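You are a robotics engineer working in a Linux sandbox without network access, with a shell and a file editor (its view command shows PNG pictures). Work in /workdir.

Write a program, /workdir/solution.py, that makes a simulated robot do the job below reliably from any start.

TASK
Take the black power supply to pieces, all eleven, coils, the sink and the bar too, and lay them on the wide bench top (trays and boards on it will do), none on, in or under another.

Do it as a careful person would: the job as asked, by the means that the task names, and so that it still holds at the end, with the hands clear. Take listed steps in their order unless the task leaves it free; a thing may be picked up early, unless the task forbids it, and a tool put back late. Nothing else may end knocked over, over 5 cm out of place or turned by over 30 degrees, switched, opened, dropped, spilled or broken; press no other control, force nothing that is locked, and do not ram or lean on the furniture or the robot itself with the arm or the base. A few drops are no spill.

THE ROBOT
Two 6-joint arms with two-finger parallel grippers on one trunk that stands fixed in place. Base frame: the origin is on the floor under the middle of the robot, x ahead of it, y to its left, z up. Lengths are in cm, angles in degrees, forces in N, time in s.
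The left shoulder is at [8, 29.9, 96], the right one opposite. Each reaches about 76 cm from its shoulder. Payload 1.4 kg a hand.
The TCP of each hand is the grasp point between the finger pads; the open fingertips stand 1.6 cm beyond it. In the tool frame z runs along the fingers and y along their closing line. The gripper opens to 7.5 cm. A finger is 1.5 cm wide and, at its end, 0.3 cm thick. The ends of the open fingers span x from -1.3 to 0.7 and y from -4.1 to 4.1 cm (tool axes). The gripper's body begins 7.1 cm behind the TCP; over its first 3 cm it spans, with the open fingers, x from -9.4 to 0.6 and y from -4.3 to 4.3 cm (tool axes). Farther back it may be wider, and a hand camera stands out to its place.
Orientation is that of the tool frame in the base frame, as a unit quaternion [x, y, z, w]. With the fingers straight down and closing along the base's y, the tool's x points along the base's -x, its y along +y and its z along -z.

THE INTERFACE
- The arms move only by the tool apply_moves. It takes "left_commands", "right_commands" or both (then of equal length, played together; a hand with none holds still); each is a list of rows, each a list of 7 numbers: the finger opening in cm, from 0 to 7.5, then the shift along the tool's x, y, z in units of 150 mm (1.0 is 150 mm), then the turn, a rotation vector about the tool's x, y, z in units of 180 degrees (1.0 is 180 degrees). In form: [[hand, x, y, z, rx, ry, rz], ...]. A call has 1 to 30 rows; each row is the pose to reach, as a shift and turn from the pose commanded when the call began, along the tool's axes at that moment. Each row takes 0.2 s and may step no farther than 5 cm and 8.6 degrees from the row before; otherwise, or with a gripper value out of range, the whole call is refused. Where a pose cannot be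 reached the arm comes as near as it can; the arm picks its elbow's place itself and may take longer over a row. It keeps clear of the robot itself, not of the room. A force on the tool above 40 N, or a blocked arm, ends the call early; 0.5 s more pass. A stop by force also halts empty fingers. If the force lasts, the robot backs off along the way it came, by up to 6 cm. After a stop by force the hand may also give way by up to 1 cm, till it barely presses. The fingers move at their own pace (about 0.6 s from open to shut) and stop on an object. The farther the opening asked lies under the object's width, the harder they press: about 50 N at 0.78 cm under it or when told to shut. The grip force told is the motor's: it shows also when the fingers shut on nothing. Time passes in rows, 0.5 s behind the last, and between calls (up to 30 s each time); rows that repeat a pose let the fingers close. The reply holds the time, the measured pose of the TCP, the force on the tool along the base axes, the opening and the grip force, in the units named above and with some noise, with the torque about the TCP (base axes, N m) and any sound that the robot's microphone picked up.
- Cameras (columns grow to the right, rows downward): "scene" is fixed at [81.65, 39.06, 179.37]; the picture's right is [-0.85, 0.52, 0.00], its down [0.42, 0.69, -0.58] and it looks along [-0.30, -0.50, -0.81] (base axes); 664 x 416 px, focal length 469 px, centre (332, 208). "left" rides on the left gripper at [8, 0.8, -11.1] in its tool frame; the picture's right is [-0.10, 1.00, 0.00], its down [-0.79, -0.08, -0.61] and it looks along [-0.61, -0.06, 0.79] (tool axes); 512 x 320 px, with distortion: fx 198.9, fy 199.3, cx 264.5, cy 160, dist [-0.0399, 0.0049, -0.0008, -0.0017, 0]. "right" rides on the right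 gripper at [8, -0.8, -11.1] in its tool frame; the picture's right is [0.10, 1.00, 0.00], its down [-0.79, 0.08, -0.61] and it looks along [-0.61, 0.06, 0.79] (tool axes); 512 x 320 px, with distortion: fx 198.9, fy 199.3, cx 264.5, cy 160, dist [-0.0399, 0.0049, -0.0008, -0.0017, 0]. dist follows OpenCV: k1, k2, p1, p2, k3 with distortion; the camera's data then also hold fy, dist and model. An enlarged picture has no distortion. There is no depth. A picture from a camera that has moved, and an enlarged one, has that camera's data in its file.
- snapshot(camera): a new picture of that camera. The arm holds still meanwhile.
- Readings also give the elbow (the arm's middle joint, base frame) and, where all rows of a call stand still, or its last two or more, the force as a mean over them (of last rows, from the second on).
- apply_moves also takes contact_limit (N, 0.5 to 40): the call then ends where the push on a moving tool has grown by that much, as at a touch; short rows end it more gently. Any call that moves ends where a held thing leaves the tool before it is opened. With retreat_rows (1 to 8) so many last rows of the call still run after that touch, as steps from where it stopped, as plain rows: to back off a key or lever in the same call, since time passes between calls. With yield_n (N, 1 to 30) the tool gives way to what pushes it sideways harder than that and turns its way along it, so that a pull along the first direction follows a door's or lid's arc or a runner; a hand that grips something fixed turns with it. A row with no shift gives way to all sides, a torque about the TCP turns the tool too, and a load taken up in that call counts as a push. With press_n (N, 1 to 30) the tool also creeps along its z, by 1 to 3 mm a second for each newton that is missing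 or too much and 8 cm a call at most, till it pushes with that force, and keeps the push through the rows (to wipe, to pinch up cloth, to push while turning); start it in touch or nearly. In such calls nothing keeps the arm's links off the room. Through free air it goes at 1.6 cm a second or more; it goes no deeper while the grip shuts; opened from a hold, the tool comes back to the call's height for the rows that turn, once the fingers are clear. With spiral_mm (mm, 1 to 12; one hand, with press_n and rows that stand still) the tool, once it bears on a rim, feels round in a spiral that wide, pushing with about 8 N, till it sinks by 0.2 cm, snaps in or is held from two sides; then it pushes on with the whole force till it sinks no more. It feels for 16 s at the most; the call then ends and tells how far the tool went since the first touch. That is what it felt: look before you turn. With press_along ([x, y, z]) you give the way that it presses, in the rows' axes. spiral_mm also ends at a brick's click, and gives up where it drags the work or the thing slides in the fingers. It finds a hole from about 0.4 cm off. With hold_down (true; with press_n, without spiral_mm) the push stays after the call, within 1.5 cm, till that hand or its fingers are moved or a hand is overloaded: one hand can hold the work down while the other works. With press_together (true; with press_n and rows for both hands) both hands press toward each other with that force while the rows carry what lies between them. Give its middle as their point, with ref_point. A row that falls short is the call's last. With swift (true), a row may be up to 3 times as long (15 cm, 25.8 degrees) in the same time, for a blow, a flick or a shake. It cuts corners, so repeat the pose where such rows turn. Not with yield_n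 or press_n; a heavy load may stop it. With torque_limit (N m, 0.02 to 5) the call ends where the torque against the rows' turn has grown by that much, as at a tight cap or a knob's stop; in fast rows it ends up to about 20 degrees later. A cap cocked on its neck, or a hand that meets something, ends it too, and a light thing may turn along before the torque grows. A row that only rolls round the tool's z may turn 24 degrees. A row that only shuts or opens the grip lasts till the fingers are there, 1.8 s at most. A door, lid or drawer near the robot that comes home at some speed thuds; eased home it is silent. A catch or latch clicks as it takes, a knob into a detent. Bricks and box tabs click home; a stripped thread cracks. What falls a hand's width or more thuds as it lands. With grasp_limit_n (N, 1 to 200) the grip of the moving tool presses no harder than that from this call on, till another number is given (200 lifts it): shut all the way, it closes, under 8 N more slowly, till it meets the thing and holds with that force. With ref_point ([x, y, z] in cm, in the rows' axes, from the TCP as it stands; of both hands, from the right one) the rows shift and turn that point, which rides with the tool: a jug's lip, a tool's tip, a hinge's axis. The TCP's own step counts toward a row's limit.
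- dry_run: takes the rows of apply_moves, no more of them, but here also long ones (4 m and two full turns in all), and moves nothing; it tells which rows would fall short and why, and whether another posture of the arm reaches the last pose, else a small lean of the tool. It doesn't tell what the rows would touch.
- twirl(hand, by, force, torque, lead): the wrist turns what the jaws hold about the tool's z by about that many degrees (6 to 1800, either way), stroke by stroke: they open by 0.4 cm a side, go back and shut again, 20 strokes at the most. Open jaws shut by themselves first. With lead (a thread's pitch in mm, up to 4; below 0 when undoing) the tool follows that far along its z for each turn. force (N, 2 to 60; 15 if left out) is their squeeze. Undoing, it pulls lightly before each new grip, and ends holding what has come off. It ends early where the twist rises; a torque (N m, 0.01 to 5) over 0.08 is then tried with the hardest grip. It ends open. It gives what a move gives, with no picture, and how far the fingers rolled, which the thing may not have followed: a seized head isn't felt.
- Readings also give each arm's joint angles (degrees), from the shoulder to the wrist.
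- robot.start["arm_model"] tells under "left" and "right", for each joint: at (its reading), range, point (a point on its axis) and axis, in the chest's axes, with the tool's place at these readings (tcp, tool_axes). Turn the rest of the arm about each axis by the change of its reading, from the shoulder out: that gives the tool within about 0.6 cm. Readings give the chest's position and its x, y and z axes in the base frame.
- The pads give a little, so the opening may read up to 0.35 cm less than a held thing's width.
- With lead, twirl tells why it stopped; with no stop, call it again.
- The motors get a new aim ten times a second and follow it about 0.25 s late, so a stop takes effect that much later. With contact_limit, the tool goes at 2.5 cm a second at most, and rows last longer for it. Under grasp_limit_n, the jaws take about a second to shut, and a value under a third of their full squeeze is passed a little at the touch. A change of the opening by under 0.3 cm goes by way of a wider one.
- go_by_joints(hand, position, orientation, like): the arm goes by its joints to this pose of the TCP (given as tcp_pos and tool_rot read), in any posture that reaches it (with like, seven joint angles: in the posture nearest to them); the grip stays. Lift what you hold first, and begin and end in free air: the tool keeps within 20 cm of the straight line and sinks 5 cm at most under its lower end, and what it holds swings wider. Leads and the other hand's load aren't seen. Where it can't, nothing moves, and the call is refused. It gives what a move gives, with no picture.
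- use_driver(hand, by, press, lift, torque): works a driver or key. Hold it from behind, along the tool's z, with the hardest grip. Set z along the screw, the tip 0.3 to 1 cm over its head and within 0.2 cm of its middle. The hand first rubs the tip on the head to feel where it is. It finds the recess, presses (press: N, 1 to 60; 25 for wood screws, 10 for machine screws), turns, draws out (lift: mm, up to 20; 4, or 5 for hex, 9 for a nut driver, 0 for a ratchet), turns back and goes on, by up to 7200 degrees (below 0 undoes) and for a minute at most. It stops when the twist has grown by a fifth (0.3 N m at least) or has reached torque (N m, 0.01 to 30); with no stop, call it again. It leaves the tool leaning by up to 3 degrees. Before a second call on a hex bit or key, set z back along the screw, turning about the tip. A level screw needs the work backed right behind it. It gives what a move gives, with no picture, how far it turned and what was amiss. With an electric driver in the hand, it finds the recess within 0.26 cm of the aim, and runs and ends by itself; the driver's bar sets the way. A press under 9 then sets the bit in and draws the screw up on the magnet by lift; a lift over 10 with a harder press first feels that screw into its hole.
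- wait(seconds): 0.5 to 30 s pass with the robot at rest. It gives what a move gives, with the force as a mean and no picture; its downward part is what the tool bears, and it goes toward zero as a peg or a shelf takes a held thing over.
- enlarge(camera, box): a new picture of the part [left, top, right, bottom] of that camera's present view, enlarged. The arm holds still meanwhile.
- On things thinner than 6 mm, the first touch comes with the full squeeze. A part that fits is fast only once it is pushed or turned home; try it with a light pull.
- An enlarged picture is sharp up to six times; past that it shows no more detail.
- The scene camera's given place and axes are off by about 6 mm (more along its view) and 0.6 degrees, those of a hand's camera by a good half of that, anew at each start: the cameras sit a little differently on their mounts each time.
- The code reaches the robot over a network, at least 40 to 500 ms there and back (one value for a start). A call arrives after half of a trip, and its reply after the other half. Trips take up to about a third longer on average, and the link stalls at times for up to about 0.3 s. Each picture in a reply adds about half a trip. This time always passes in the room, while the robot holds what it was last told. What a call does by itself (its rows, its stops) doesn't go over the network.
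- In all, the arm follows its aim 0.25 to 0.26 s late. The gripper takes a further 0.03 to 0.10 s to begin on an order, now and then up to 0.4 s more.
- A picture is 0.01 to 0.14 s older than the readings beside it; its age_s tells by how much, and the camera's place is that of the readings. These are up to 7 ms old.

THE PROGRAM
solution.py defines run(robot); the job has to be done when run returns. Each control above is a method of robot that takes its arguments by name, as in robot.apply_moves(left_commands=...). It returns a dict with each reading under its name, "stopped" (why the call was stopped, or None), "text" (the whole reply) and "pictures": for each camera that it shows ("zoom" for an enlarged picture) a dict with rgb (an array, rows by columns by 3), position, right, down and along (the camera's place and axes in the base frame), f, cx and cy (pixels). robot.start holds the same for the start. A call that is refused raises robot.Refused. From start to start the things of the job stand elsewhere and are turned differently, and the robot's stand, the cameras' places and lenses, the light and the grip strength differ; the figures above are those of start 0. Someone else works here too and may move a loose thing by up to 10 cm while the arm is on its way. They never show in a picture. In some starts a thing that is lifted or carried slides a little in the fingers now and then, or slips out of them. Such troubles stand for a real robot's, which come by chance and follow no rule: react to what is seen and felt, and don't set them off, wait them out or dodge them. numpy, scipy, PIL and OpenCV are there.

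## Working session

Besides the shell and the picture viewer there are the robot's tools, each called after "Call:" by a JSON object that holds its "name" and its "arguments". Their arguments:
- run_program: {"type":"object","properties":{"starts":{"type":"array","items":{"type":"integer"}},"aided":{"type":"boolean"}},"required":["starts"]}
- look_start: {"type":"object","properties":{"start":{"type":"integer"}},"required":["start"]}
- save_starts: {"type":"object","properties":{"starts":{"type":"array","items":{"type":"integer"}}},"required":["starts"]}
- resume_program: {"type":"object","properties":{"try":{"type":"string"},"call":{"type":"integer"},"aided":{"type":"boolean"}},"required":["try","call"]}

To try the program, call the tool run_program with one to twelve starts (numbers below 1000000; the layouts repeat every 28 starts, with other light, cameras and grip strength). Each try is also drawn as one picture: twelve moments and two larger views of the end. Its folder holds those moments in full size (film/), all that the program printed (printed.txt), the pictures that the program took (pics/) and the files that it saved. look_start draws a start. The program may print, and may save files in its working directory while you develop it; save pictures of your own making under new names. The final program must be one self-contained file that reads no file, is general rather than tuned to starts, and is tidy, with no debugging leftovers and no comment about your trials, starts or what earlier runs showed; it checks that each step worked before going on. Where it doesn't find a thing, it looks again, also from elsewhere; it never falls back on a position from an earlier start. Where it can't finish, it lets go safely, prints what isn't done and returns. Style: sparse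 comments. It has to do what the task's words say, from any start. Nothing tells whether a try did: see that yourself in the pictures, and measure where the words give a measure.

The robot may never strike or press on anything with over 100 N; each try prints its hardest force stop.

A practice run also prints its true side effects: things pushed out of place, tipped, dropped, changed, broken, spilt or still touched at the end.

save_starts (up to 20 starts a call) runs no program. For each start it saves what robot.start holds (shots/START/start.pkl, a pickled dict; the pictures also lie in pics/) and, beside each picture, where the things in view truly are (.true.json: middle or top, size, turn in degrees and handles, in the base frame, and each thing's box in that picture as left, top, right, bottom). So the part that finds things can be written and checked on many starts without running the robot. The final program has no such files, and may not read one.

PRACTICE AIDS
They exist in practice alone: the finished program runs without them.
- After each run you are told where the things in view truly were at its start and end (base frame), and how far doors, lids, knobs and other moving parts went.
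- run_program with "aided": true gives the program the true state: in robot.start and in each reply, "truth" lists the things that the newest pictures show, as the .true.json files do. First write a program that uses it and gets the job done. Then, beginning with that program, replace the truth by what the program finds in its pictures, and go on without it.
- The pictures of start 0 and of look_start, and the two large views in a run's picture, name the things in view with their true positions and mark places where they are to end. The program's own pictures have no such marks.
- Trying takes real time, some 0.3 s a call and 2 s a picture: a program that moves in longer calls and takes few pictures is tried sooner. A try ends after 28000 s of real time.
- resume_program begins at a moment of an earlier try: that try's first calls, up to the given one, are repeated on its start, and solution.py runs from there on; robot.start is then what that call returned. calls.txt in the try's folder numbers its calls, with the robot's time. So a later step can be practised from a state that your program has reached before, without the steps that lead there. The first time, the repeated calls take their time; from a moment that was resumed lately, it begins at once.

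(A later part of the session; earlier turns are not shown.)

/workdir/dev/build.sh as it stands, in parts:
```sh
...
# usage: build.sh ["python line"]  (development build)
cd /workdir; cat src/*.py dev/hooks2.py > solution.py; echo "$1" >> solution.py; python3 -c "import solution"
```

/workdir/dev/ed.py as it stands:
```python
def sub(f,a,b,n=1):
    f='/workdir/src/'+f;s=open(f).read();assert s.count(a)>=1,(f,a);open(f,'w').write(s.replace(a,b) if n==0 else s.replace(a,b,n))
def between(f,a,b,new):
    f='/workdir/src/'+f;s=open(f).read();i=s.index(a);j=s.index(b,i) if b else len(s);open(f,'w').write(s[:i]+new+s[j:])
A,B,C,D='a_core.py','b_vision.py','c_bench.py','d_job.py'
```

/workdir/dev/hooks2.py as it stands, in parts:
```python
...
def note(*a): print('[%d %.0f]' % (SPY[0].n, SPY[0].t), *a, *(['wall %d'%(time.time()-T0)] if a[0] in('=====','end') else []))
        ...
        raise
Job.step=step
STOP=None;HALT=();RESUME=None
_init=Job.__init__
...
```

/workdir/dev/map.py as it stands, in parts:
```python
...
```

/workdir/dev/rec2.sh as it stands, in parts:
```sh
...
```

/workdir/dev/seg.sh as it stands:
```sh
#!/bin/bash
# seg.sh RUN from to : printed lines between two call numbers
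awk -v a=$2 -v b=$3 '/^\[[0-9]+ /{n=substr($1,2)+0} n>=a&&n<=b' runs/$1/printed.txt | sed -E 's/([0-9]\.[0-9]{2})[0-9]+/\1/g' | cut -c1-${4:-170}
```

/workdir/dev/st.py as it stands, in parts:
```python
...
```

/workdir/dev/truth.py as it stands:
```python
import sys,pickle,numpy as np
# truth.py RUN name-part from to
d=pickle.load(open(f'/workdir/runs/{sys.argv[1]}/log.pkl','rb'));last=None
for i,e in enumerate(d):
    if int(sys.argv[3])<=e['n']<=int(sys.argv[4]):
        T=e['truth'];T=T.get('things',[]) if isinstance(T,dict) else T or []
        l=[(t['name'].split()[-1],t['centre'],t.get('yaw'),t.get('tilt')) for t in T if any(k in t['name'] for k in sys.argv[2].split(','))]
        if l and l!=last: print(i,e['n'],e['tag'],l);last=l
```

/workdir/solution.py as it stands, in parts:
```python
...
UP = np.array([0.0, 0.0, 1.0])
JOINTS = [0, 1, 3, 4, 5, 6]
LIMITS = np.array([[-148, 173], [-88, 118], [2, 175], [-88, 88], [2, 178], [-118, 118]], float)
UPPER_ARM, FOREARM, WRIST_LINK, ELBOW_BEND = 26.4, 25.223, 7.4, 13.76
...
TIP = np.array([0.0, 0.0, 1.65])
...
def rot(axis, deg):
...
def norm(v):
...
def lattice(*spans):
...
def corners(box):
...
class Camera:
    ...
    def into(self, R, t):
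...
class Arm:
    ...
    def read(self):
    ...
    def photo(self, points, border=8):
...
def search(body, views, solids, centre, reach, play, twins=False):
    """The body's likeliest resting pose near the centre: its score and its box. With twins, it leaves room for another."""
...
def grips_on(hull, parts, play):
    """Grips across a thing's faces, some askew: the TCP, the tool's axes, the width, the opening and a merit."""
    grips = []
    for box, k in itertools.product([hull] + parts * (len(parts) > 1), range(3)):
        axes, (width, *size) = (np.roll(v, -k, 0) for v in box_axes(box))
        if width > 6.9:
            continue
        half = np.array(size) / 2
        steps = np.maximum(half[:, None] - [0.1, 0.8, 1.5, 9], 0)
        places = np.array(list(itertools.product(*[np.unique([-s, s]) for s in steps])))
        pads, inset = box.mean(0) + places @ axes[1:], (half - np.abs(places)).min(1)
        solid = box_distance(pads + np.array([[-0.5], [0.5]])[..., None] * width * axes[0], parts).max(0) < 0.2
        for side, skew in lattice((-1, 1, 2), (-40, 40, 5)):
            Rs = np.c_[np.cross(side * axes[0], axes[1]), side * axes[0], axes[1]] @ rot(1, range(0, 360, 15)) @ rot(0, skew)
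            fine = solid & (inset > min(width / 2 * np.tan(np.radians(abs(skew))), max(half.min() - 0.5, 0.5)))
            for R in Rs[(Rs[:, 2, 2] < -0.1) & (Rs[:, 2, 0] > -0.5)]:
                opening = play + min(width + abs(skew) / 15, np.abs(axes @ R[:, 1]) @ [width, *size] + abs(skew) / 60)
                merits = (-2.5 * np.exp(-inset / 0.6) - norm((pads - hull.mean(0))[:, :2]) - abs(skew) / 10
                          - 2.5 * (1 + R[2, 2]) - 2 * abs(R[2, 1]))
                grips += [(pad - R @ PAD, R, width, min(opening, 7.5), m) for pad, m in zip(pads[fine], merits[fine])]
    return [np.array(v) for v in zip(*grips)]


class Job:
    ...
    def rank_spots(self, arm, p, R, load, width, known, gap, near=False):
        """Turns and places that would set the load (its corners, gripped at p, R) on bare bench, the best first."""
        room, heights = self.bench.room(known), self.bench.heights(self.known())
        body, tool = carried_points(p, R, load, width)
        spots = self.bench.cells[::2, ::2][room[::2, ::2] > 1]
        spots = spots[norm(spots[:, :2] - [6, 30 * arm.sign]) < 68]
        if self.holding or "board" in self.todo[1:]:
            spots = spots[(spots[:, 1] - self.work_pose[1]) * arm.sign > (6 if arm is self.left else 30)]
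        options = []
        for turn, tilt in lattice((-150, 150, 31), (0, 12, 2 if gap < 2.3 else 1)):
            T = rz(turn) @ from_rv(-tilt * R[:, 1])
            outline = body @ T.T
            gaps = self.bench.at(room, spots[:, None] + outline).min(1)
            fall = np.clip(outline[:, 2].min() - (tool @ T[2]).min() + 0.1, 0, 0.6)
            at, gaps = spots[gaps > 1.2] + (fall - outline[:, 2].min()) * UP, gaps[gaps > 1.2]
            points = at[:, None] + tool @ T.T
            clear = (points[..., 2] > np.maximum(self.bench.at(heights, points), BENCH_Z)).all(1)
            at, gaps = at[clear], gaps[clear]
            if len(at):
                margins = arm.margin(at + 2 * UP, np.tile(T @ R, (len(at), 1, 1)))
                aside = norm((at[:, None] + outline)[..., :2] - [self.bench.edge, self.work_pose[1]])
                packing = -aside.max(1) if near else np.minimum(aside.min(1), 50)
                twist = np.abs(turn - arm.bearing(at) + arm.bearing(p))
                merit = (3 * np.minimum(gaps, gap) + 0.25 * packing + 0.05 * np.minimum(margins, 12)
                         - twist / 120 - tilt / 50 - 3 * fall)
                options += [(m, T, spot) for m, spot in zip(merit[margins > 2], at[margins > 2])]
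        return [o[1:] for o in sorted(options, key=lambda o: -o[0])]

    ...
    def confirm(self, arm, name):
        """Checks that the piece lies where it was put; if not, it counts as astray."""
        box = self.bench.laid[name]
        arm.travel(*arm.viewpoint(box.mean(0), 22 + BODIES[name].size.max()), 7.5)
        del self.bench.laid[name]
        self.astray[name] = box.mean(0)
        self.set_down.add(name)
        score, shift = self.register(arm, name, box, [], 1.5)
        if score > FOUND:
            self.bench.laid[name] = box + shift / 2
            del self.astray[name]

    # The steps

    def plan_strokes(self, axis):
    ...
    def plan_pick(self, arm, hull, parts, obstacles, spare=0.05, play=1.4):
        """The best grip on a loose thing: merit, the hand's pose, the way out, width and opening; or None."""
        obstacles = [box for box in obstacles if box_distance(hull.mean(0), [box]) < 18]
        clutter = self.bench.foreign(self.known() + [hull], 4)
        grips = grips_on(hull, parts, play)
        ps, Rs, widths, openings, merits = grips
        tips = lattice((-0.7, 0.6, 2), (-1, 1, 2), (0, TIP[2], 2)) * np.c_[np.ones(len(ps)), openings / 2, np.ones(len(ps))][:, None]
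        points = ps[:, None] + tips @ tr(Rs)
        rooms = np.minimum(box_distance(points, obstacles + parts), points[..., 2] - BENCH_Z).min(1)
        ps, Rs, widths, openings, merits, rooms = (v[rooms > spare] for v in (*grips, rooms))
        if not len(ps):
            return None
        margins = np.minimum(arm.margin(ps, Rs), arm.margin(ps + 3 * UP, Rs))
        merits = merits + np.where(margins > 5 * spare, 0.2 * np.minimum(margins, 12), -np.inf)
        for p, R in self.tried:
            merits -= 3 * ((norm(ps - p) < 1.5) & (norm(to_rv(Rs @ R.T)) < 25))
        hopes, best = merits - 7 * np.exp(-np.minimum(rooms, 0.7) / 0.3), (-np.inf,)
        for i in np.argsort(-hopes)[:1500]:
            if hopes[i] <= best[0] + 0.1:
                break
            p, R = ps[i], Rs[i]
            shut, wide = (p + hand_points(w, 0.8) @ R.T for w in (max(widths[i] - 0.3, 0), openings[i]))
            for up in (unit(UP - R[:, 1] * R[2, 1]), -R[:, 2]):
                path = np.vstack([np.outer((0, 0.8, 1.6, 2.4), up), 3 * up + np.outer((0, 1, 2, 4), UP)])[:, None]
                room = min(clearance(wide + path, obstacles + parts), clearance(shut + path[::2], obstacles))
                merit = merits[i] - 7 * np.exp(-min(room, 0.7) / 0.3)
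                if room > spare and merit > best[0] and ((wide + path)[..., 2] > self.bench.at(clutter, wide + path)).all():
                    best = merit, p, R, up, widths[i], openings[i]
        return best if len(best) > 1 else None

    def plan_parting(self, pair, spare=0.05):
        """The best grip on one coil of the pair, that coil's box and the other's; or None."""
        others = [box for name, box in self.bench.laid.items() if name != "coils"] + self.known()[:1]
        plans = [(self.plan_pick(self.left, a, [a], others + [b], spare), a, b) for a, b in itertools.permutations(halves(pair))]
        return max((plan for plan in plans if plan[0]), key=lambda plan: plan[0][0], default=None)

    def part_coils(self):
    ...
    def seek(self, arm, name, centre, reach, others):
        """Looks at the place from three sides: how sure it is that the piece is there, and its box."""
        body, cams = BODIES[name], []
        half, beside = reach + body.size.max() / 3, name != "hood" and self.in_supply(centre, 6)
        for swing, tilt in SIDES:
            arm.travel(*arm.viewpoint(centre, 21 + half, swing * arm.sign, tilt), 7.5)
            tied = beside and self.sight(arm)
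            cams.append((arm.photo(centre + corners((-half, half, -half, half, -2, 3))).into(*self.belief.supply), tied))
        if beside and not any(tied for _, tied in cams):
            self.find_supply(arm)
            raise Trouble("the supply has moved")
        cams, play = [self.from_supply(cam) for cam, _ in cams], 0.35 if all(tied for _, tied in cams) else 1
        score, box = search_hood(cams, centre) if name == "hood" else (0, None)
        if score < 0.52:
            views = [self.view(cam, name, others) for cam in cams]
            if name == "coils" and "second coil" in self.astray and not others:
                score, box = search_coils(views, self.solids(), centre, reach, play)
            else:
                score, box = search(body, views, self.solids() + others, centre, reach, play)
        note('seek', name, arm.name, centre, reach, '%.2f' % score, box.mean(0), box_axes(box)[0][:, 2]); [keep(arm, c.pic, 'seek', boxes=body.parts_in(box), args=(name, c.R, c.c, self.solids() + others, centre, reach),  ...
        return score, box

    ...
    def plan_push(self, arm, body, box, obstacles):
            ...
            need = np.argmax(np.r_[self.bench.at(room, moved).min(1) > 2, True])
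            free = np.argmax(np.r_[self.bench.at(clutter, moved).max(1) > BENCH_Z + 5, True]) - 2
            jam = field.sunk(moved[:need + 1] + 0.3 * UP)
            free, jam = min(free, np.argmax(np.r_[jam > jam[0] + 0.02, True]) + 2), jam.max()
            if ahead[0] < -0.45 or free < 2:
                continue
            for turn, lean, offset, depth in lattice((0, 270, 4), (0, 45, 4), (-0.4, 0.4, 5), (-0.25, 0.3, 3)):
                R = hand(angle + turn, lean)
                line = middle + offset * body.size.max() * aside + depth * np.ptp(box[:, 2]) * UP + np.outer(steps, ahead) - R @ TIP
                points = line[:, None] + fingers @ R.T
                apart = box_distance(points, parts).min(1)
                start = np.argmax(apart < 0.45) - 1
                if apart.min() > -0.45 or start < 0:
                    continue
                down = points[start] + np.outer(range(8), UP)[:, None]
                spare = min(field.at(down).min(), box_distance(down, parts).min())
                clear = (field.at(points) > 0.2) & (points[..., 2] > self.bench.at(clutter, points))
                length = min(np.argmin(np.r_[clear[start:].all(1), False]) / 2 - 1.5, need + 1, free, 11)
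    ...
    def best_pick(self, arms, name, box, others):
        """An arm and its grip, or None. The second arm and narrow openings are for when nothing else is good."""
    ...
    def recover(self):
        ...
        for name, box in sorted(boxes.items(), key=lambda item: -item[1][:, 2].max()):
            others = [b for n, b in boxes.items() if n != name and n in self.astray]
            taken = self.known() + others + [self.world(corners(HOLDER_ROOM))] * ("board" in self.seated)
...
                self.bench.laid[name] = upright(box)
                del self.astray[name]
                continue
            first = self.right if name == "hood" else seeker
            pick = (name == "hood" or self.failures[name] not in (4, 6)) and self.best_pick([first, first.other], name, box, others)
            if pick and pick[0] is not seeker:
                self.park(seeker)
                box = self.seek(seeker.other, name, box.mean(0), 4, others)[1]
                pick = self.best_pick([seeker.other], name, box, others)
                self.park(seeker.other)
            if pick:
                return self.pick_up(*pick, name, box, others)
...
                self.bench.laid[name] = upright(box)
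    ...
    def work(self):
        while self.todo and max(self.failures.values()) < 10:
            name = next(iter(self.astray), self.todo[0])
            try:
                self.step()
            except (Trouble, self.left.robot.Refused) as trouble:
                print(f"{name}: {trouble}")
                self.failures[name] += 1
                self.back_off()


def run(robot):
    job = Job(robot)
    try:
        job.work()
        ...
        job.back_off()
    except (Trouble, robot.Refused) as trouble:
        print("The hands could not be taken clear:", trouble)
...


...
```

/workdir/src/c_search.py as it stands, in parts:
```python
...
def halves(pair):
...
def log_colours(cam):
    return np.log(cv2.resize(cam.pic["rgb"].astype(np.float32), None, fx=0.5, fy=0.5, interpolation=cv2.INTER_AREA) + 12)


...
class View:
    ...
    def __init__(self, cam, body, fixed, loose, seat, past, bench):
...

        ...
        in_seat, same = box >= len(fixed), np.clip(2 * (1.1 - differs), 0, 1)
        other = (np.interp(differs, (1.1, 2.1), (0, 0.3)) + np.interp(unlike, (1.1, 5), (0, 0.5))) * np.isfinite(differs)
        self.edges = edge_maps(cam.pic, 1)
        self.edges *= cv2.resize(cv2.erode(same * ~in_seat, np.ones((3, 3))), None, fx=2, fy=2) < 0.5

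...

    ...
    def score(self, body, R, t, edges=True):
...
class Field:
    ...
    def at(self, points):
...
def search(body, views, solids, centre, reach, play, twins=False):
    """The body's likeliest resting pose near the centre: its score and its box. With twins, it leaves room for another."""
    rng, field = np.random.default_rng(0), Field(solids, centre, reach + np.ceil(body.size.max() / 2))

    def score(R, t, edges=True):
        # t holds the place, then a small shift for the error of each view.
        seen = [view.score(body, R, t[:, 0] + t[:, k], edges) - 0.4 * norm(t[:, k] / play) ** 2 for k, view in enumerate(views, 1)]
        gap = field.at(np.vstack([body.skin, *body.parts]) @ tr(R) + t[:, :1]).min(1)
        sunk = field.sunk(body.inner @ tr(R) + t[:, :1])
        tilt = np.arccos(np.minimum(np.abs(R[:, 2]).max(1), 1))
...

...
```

```bash
cd /workdir && cat > dev/story.sh <<'EOF'
#!/bin/bash
cd /workdir; for d in runs/$1_start*; do r=$(basename $d); echo "== $r"; dev/rec2.sh $r | sed -E 's/===== (recover)? ?\[[^]]*\]/=/g; s/[0-9]+ ===== [a-z ]+\[[^]]*\] wall [0-9]+\|//g; s/ wall [0-9]+//g; s/[0-9]+ ! it slipped w [0-9. ]+\|//g'; done; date
EOF
chmod +x dev/story.sh; dev/story.sh 030
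```

```text
== 030_start110
76 lay far screw |133 lay near screw |163 DROP hood |168 = [hood]|181 seek hood 0.6 [42.6 2.3 81.5] [0 0.0 1.]|206 lay hood |243 lay fan |267 lay bar |290 DROP sink |297 = [sink]|316 seek sink 1.0 [44.6 -2.1 79.7] [0 0 1.]|344 >> heard: snap|346 lay sink |369 lay coils |370 DROP coils |377 = [coils, second coil]|396 seek coils 1.7 [39.3 7.7 79.7] [-1. 0. 0]|414 seek second coil 1.5 [40.8 2.6 78.5] [0 0.9 -0.3]|414 pick coils 1.4 pad [0. 0. 0.] along [0.0 0 -1.] close [0.7 0.6 0] 3.6 5.0|430 = [coils, second coil]|449 seek coils 1.7 [39.9 7.8 77.5] [1. 0 0.0]|467 seek second coil 1.4 [40.9 2.6 78.4] [0.0 0.9 0.4]|467 pick second coil -1.9 pad [0.8 -0.1 2.2] along [0.1 0.0 -0.9] close [0.1 0.9 0.0] 2.4 3.8|478 lay second coil |485 = [coils]|504 seek coils 2.3 [39.9 7.9 77.7] [-0.9 0.0 -0.2]|504 pick coils -0.3 pad [-0.3 0.8 0.6] along [0.1 -0.2 -0.9] close [0.9 0.3 0.0] 3.6 5.0|516 lay coils |519 >> hand out of reach (row 1: the arm cant take that pose from this posture; short by 0.0 cm and 3.0 degree|557 lay core |599 lay board |601 >> hand out of reach (row 7: the arm would meet the robots body; short by 0.9 cm and 0.0 degrees)|
== 030_start111
75 lay far screw |76 DROP far screw |81 = [far screw]|109 seek far screw 1.0 [48.0 10.7 76.4] [0 1. 0.0]|156 lay near screw |189 lay hood |190 >> stopped in row 27 (right hand): the held thing the tool|194 = [hood]|225 seek hood right 0.9 [38.2 -40.6 81.1] [0.0 0.0 1.]|225 pick hood right 1.0 pad [0.0 0.0 4.3] along [0 0 -1.] close [-0.2 0.9 0] 0.2 1.6|234 lay hood |273 DROP fan |280 = [fan]|299 seek fan 1.8 [41.1 5.4 79.6] [0.0 0.7 -0.6]|299 pick fan -6.5 pad [1.9 -2.2 1.7] along [-0.1 -0.2 -0.9] close [0.9 0.1 -0.2] 2.3 6.4|311 lay fan |314 >> hand out of reach (row 1: the arm cant take that pose from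 this posture; short by 0.0 cm and 3.0 degree|351 lay bar |374 lay sink |375 DROP sink |382 = [sink]|401 seek sink 1.7 [39.4 6.7 77.6] [1. 0 0]|401 pick sink 0.4 pad [0. 0. 0.] along [0. 0 -1.] close [0.2 0.9 0] 5.2 6.6|413 lay sink |453 lay coils |470 lay second coil |496 lay core |535 lay board |
== 030_start112
84 lay far screw |136 lay near screw |169 lay hood |170 DROP hood |175 = [hood]|188 seek hood 0.9 [40.9 -10.3 83.9] [1. 0.0 0]|195 seek hood right 0.6 [39.4 -10.4 85.2] [-0.9 0.2 0]|196 pick hood right -4.1 pad [0 -4.3 -0.1] along [0.2 0.2 -0.9] close [0.9 0 0.2] 0.2 1.6|203 lay hood |238 lay fan |262 lay bar |285 lay sink |286 DROP sink |293 = [sink]|312 seek sink 1.2 [45.9 7.1 83.0] [0 0.0 1.]|312 pick sink 1.5 pad [0. 0. 0.] along [0.3 0 -0.9] close [0.0 1. 0.0] 1.2 2.6|324 lay sink |361 lay coils |378 lay second coil |404 lay core |405 DROP core |412 = [core]|431 seek core 2.0 [37.2 -9.7 77.1] [0 1. 0.0]|431 pick core -0.6 pad [0.0 0.0 1.] along [-0.1 -0.2 -0.9] close [0.9 -0.3 0] 3.9 5.3|441 lay core |482 lay board |
== 030_start113
86 lay far screw |139 lay near screw |140 DROP near screw |145 = [near screw]|164 seek near screw 1.4 [36.8 2.4 85.7] [0.0 0. 1.]|164 pick near screw 0.3 pad [0. 0. 0.] along [0.2 0 -0.9] close [0.1 0.9 0] 1.2 2.6|175 lay near screw |209 lay hood |246 lay fan |247 DROP fan |254 = [fan]|270 seek fan 2.4 [43.1 30.7 77.1] [0.0 -1. 0]|304 lay bar |327 lay sink |350 lay coils |365 lay second coil |391 lay core |392 DROP core |399 = [core]|418 seek core 1.6 [36.9 3. 78.2] [0.0 -1. 0.0]|418 pick core -0.2 pad [1.1 0. 0] along [0.2 0 -0.9] close [0 1. 0] 4.9 6.3|430 lay core |472 lay board |
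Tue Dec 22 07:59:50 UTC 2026
```

```bash
cd /workdir && dev/seg.sh 030_start110 414 431 200 | grep -v sight; dev/seg.sh 030_start110 340 348 200; python3 dev/map.py 030_start110:600 030_start113:470; python3 dev/truth.py 030_start110 sink,coil,bar,fan,core,circuit,brass,chassis 520 609 | cut -c1-400 | tail -5
```

```text
[414 804] seek second coil left [40.82  2.7  78.42] 4 1.53 [40.85  2.66 78.54] [-0.05  0.94 -0.34]
[414 804] pick coils left 1.4 pad [0. 0. 0.] along [ 0.03 -0.04 -1.  ] close [ 0.78  0.63 -0.  ] up [0. 0. 1.] 3.6 5.0
[425 835] TROUBLE it slipped ['step:1971', 'recover:1954', 'pick_up:1907', 'work_free:1804', 'check_hold:1321'] w 0.0 0.01
coils: it slipped
[430 843] ===== recover [ 43.18   2.33 -98.73] ['coils', 'second coil'] wall 1583
[344 620] >> heard: snap
[345 623] >> heard: pop
[345 623] pull 0.94 1.87 [0.3 0.5 0. ] 1.13
[346 626] lay sink [38.   47.   80.48] turn [0. 0. 0.]
[348 636] down [0.13 0.11 0.22] [-1.3  0.3  3.9] 1.13
158 578 sight [('chassis', [42.7, 3.1, 80.1], -99.0, 0), ('board', [44.7, 2.8, 78.7], -99.0, 0), ('screw', [35.0, 53.6, 77.1], 34.0, 0), ('screw', [29.9, 52.7, 77.1], -156.0, 0), ('core', [55.6, -29.7, 77.8], -125.0, 90), ('coil', [56.6, -28.9, 77.8], -125.0, 90), ('coil', [55.2, -31.0, 77.8], -125.0, 90)]
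159 584 survey [('chassis', [42.9, 3.3, 80.1], -99.0, 0), ('board', [44.9, 3.0, 78.7], -99.0, 0), ('sink', [38.7, 46.3, 78.4], -99.0, 0), ('fan', [41.7, 51.0, 80.0], -29.0, 0), ('core', [36.5, 41.7, 78.5], -29.0, 0), ('coil', [43.8, 41.3, 77.2], 177.0, 90), ('coil', [28.8, 42.1, 77.8], -20.0, 90), ('bar', [31.6, 47.3, 76.6], -9.0, 0), ('screw', [35.0, 53.6, 77.1], 34.0, 0), ('screw', [29.9, 52.7, 
160 586 sight [('chassis', [42.9, 3.3, 80.1], -99.0, 0), ('board', [44.9, 3.0, 78.7], -99.0, 0), ('screw', [35.0, 53.6, 77.1], 34.0, 0), ('screw', [29.9, 52.7, 77.1], -156.0, 0), ('core', [55.6, -29.7, 77.8], -125.0, 90), ('coil', [56.6, -28.9, 77.8], -125.0, 90)]
161 588 sight [('chassis', [43.0, 3.3, 80.1], -99.0, 0), ('board', [44.9, 3.0, 78.7], -99.0, 0), ('screw', [35.0, 53.6, 77.1], 34.0, 0), ('screw', [29.9, 52.7, 77.1], -156.0, 0), ('core', [55.6, -29.7, 77.8], -125.0, 90)]
162 606 register [('chassis', [42.8, 3.6, 80.1], -97.0, 0), ('board', [29.2, 13.1, 77.9], -88.0, 0), ('screw', [35.0, 53.6, 77.1], 34.0, 0), ('screw', [29.9, 52.7, 77.1], -156.0, 0), ('coil', [55.2, -31.0, 77.8], -125.0, 90), ('core', [56.5, -39.2, 77.8], -70.0, 90), ('coil', [56.5, -37.9, 77.8], -70.0, 90), ('core', [55.6, -29.7, 77.8], -125.0, 90), ('coil', [57.3, -40.2, 77.8], -70.0, 90), ('coi
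```

View /workdir/viz/a.png

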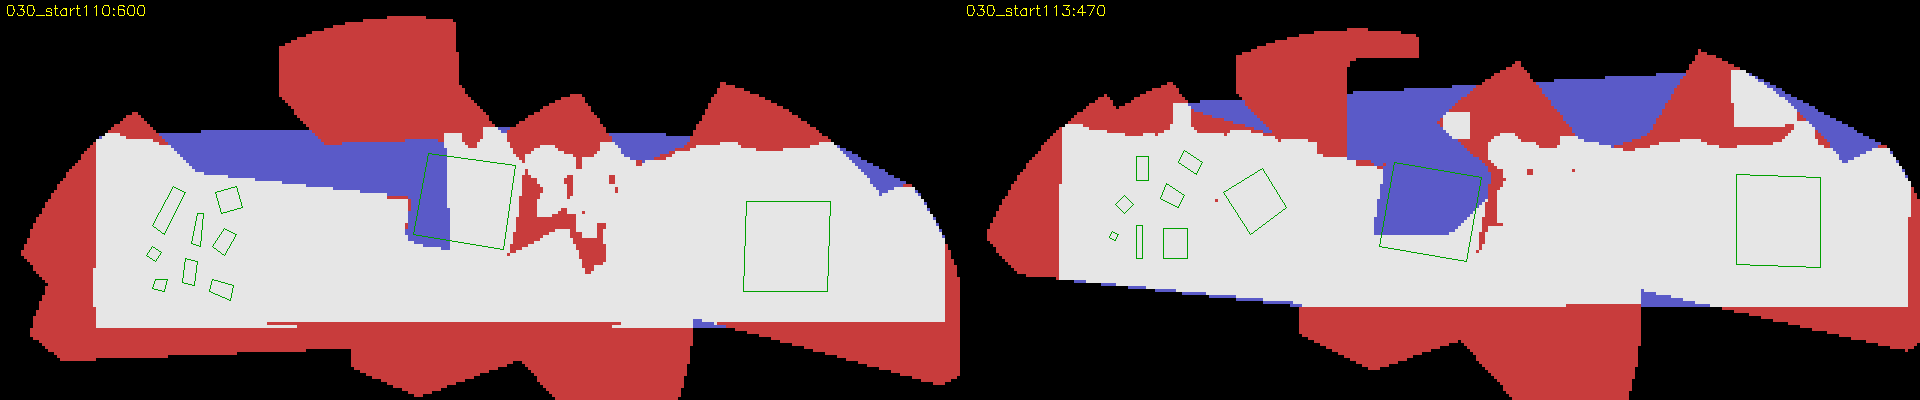

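```bash
cd /workdir && python3 - <<'EOF'
import sys;sys.path.insert(0,'dev')
from ed import *
sub(D,"spots = spots[norm(spots[:, :2] - [6, 30 * arm.sign]) < 68]","spots = spots[(norm(spots[:, :2] - [6, 30 * arm.sign]) < 68) & (norm(spots[:, :2]) > 36)]")
sub(D,"""            self.bench.laid[name] = box + shift / 2
            del self.astray[name]
""","""            self.bench.laid[name] = box + shift / 2
            del self.astray[name]
        else:
            self.failures[name] += 1
""")
sub(D,"except (Trouble, self.left.robot.Refused) as trouble:","except Exception as trouble:")
sub(D,"except (Trouble, robot.Refused) as trouble:","except Exception as trouble:")
s=open('dev/hooks2.py').read()
s=s.replace("        raise\nJob.step=step","        raise\n    except Exception: note('Error',traceback.format_exc()[-700:]);raise\nJob.step=step")
open('dev/hooks2.py','w').write(s)
EOF
cat > dev/final.sh <<'EOF'
#!/bin/bash
cd /workdir; cat src/*.py | grep -v '# DEV$' > solution.py; python3 - <<'E'
import ast,re,collections
s=open('solution.py').read();t=ast.parse(s)
words=collections.Counter(re.findall(r'[A-Za-z_]\w*',s))
print('once:',[w for w,c in words.items() if c==1 and re.search(r'(def |class |^|self\.)'+w+r'\b *(\(|=|,|:)',s,re.M)])
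for i,l in enumerate(s.split('\n'),1):
    if len(l)>120: print(i,len(l),l.strip()[:70])
print(len(s.split('\n')),'lines', re.findall(r'note\(|keep\(|pickle|open\(|DEV',s))
E
python3 -c "import solution"
EOF
chmod +x dev/final.sh; dev/final.sh; python3 -m pyflakes solution.py 2>&1 | head; which ruff black flake8
```

```text
once: ['JOINTS']
869 121 return np.log(cv2.resize(cam.pic["rgb"].astype(np.float32), None, fx=0
926 121 other = (np.interp(differs, (1.1, 2.1), (0, 0.3)) + np.interp(unlike, 
985 123 """The body's likeliest resting pose near the centre: its score and it
990 131 seen = [view.score(body, R, t[:, 0] + t[:, k], edges) - 0.4 * norm(t[:
1112 125 Rs = np.c_[np.cross(side * axes[0], axes[1]), side * axes[0], axes[1]]
1665 133 tips = lattice((-0.7, 0.6, 2), (-1, 1, 2), (0, TIP[2], 2)) * np.c_[np.
1685 124 if room > spare and merit > best[0] and ((wide + path)[..., 2] > self.
1692 129 plans = [(self.plan_pick(self.left, a, [a], others + [b], spare), a, b
1731 121 cams.append((arm.photo(centre + corners((-half, half, -half, half, -2,
1820 132 line = middle + offset * body.size.max() * aside + depth * np.ptp(box[
1926 132 pick = (name == "hood" or self.failures[name] not in (4, 6)) and self.
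2004 lines []
python3.13: No module named pyflakeswhich: no ruff in (/usr/local/sbin:/usr/local/bin:/usr/sbin:/usr/bin:/sbin:/bin)
which: no black in (/usr/local/sbin:/usr/local/bin:/usr/sbin:/usr/bin:/sbin:/bin)
which: no flake8 in (/usr/local/sbin:/usr/local/bin:/usr/sbin:/usr/bin:/sbin:/bin)
```

```bash
cd /workdir && python3 - <<'EOF'
import sys;sys.path.insert(0,'dev')
from ed import *
S='c_search.py'
sub(A,"JOINTS = [0, 1, 3, 4, 5, 6]\n","")
sub(S,"""    return np.log(cv2.resize(cam.pic["rgb"].astype(np.float32), None, fx=0.5, fy=0.5, interpolation=cv2.INTER_AREA) + 12)
""","""    rgb = cam.pic["rgb"].astype(np.float32)
    return np.log(cv2.resize(rgb, None, fx=0.5, fy=0.5, interpolation=cv2.INTER_AREA) + 12)
""")
sub(S,"""        other = (np.interp(differs, (1.1, 2.1), (0, 0.3)) + np.interp(unlike, (1.1, 5), (0, 0.5))) * np.isfinite(differs)
""","""        other = np.interp(differs, (1.1, 2.1), (0, 0.3)) + np.interp(unlike, (1.1, 5), (0, 0.5))
        other *= np.isfinite(differs)
""")
sub(S,"""The body's likeliest resting pose near the centre: its score and its box. With twins, it leaves room for another.""","""Score and box of the body's likeliest resting pose near the centre. With twins, it leaves room for another.""")
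sub(S,"""        seen = [view.score(body, R, t[:, 0] + t[:, k], edges) - 0.4 * norm(t[:, k] / play) ** 2 for k, view in enumerate(views, 1)]
""","""        seen = [view.score(body, R, t[:, 0] + t[:, k], edges) - 0.4 * norm(t[:, k] / play) ** 2
                for k, view in enumerate(views, 1)]
""")
sub(D,"""            Rs = np.c_[np.cross(side * axes[0], axes[1]), side * axes[0], axes[1]] @ rot(1, range(0, 360, 15)) @ rot(0, skew)
""","""            square = np.c_[np.cross(side * axes[0], axes[1]), side * axes[0], axes[1]]
            Rs = square @ rot(1, range(0, 360, 15)) @ rot(0, skew)
""")
sub(D,"""        tips = lattice((-0.7, 0.6, 2), (-1, 1, 2), (0, TIP[2], 2)) * np.c_[np.ones(len(ps)), openings / 2, np.ones(len(ps))][:, None]
""","""        tips = np.tile(lattice((-0.7, 0.6, 2), (-0.5, 0.5, 2), (0, TIP[2], 2)), (len(ps), 1, 1))
        tips[..., 1] *= openings[:, None]
""")
sub(D,"""                merit = merits[i] - 7 * np.exp(-min(room, 0.7) / 0.3)
                if room > spare and merit > best[0] and ((wide + path)[..., 2] > self.bench.at(clutter, wide + path)).all():
""","""                merit, swept = merits[i] - 7 * np.exp(-min(room, 0.7) / 0.3), wide + path
                if room > spare and merit > best[0] and (swept[..., 2] > self.bench.at(clutter, swept)).all():
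""")
sub(D,"""        plans = [(self.plan_pick(self.left, a, [a], others + [b], spare), a, b) for a, b in itertools.permutations(halves(pair))]
""","""        plans = [(self.plan_pick(self.left, a, [a], others + [b], spare), a, b)
                 for a, b in itertools.permutations(halves(pair))]
""")
sub(D,"""            cams.append((arm.photo(centre + corners((-half, half, -half, half, -2, 3))).into(*self.belief.supply), tied))
""","""            cam = arm.photo(centre + corners((-half, half, -half, half, -2, 3)))
            cams.append((cam.into(*self.belief.supply), tied))
""")
sub(D,"""                line = middle + offset * body.size.max() * aside + depth * np.ptp(box[:, 2]) * UP + np.outer(steps, ahead) - R @ TIP
""","""                touch = middle + offset * body.size.max() * aside + depth * np.ptp(box[:, 2]) * UP
                line = touch + np.outer(steps, ahead) - R @ TIP
""")
sub(D,"""            pick = (name == "hood" or self.failures[name] not in (4, 6)) and self.best_pick([first, first.other], name, box, others)
""","""            shove = name != "hood" and self.failures[name] in (4, 6)
            pick = None if shove else self.best_pick([first, first.other], name, box, others)
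""")
EOF
dev/final.sh; python3 - <<'EOF'
import ast,builtins,sys
sys.path.insert(0,'/workdir')
import solution as S
t=ast.parse(open('/workdir/solution.py').read())
for f in ast.walk(t):
    if isinstance(f,ast.FunctionDef):
        st={n.id for n in ast.walk(f) if isinstance(n,ast.Name) and isinstance(n.ctx,ast.Store)}|{a.arg for n in ast.walk(f) if isinstance(n,ast.arguments) for a in n.args+n.kwonlyargs+[x for x in (n.kwarg,n.vararg) if x]}
        ld={n.id for n in ast.walk(f) if isinstance(n,ast.Name) and isinstance(n.ctx,ast.Load)}
        u=st-ld-{'_','self'}
        if u: print(f.name,'unused',u)
EOF
cp solution.py dev/final_031.py; sed -n '/def recover/,/def step/p' solution.py
```

```text
once: []
2012 lines []
    def recover(self):
        """Finds what is astray, and moves a piece of it that does not lie apart on the bench."""
        side = np.mean(list(self.astray.values()), 0)[1] - self.work_pose[1]
        seeker, boxes = self.left if side > -9 else self.right, {}
        self.park(seeker.other)
        for name in list(self.astray):
            box = self.find(seeker, name, list(boxes.values()))
            if box is None or self.failures[name] > 7:
                self.put_off(name)
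            else:
                boxes[name], self.astray[name] = box, box.mean(0)
                self.spotted.add(name)
        seats = [self.seat(name) for name in boxes]
        near = 1.8 if "hood" in boxes else 0.7
        if all(box_distance(box, seats).max() < near and self.failures[name] < 3 for name, box in boxes.items()):
            self.astray.clear()
            self.spotted.clear()
            return
        for name, box in sorted(boxes.items(), key=lambda item: -item[1][:, 2].max()):
            others = [b for n, b in boxes.items() if n != name and n in self.astray]
            taken = self.known() + others + [self.world(corners(HOLDER_ROOM))] * ("board" in self.seated)
            if on_bench(box) and self.bench.room(taken)[self.bench.cover(box)].min() > 0.7:
                self.bench.laid[name] = upright(box)
                del self.astray[name]
                continue
            first = self.right if name == "hood" else seeker
            shove = name != "hood" and self.failures[name] in (4, 6)
            pick = None if shove else self.best_pick([first, first.other], name, box, others)
            if pick and pick[0] is not seeker:
                self.park(seeker)
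                box = self.seek(seeker.other, name, box.mean(0), 4, others)[1]
                pick = self.best_pick([seeker.other], name, box, others)
                self.park(seeker.other)
            if pick:
                return self.pick_up(*pick, name, box, others)
            if on_bench(box) and np.trace(levelling(box)) > 2.985 and not self.in_supply(box.mean(0)):
                self.bench.laid[name] = upright(box)
                del self.astray[name]
        for name in self.astray:
            if self.push(seeker, name, boxes[name], [b for n, b in boxes.items() if n != name and n in self.astray]):
                return self.park(seeker)
        self.park(seeker)
        if self.astray:
            raise Trouble("it cannot be got at")

    def step(self):
```

```bash
cd /workdir && cmp solution.py dev/final_031.py && wc -l solution.py && ls runs | tail -20
```

```text
2011 solution.py
025_start1
025_start14
025_start22
025_start9
026_start100
026_start101
026_start102
026_start103
026_start104
026_start105
027_start22
028_start14
029_start106
029_start107
029_start108
029_start109
030_start110
030_start111
030_start112
030_start113
```

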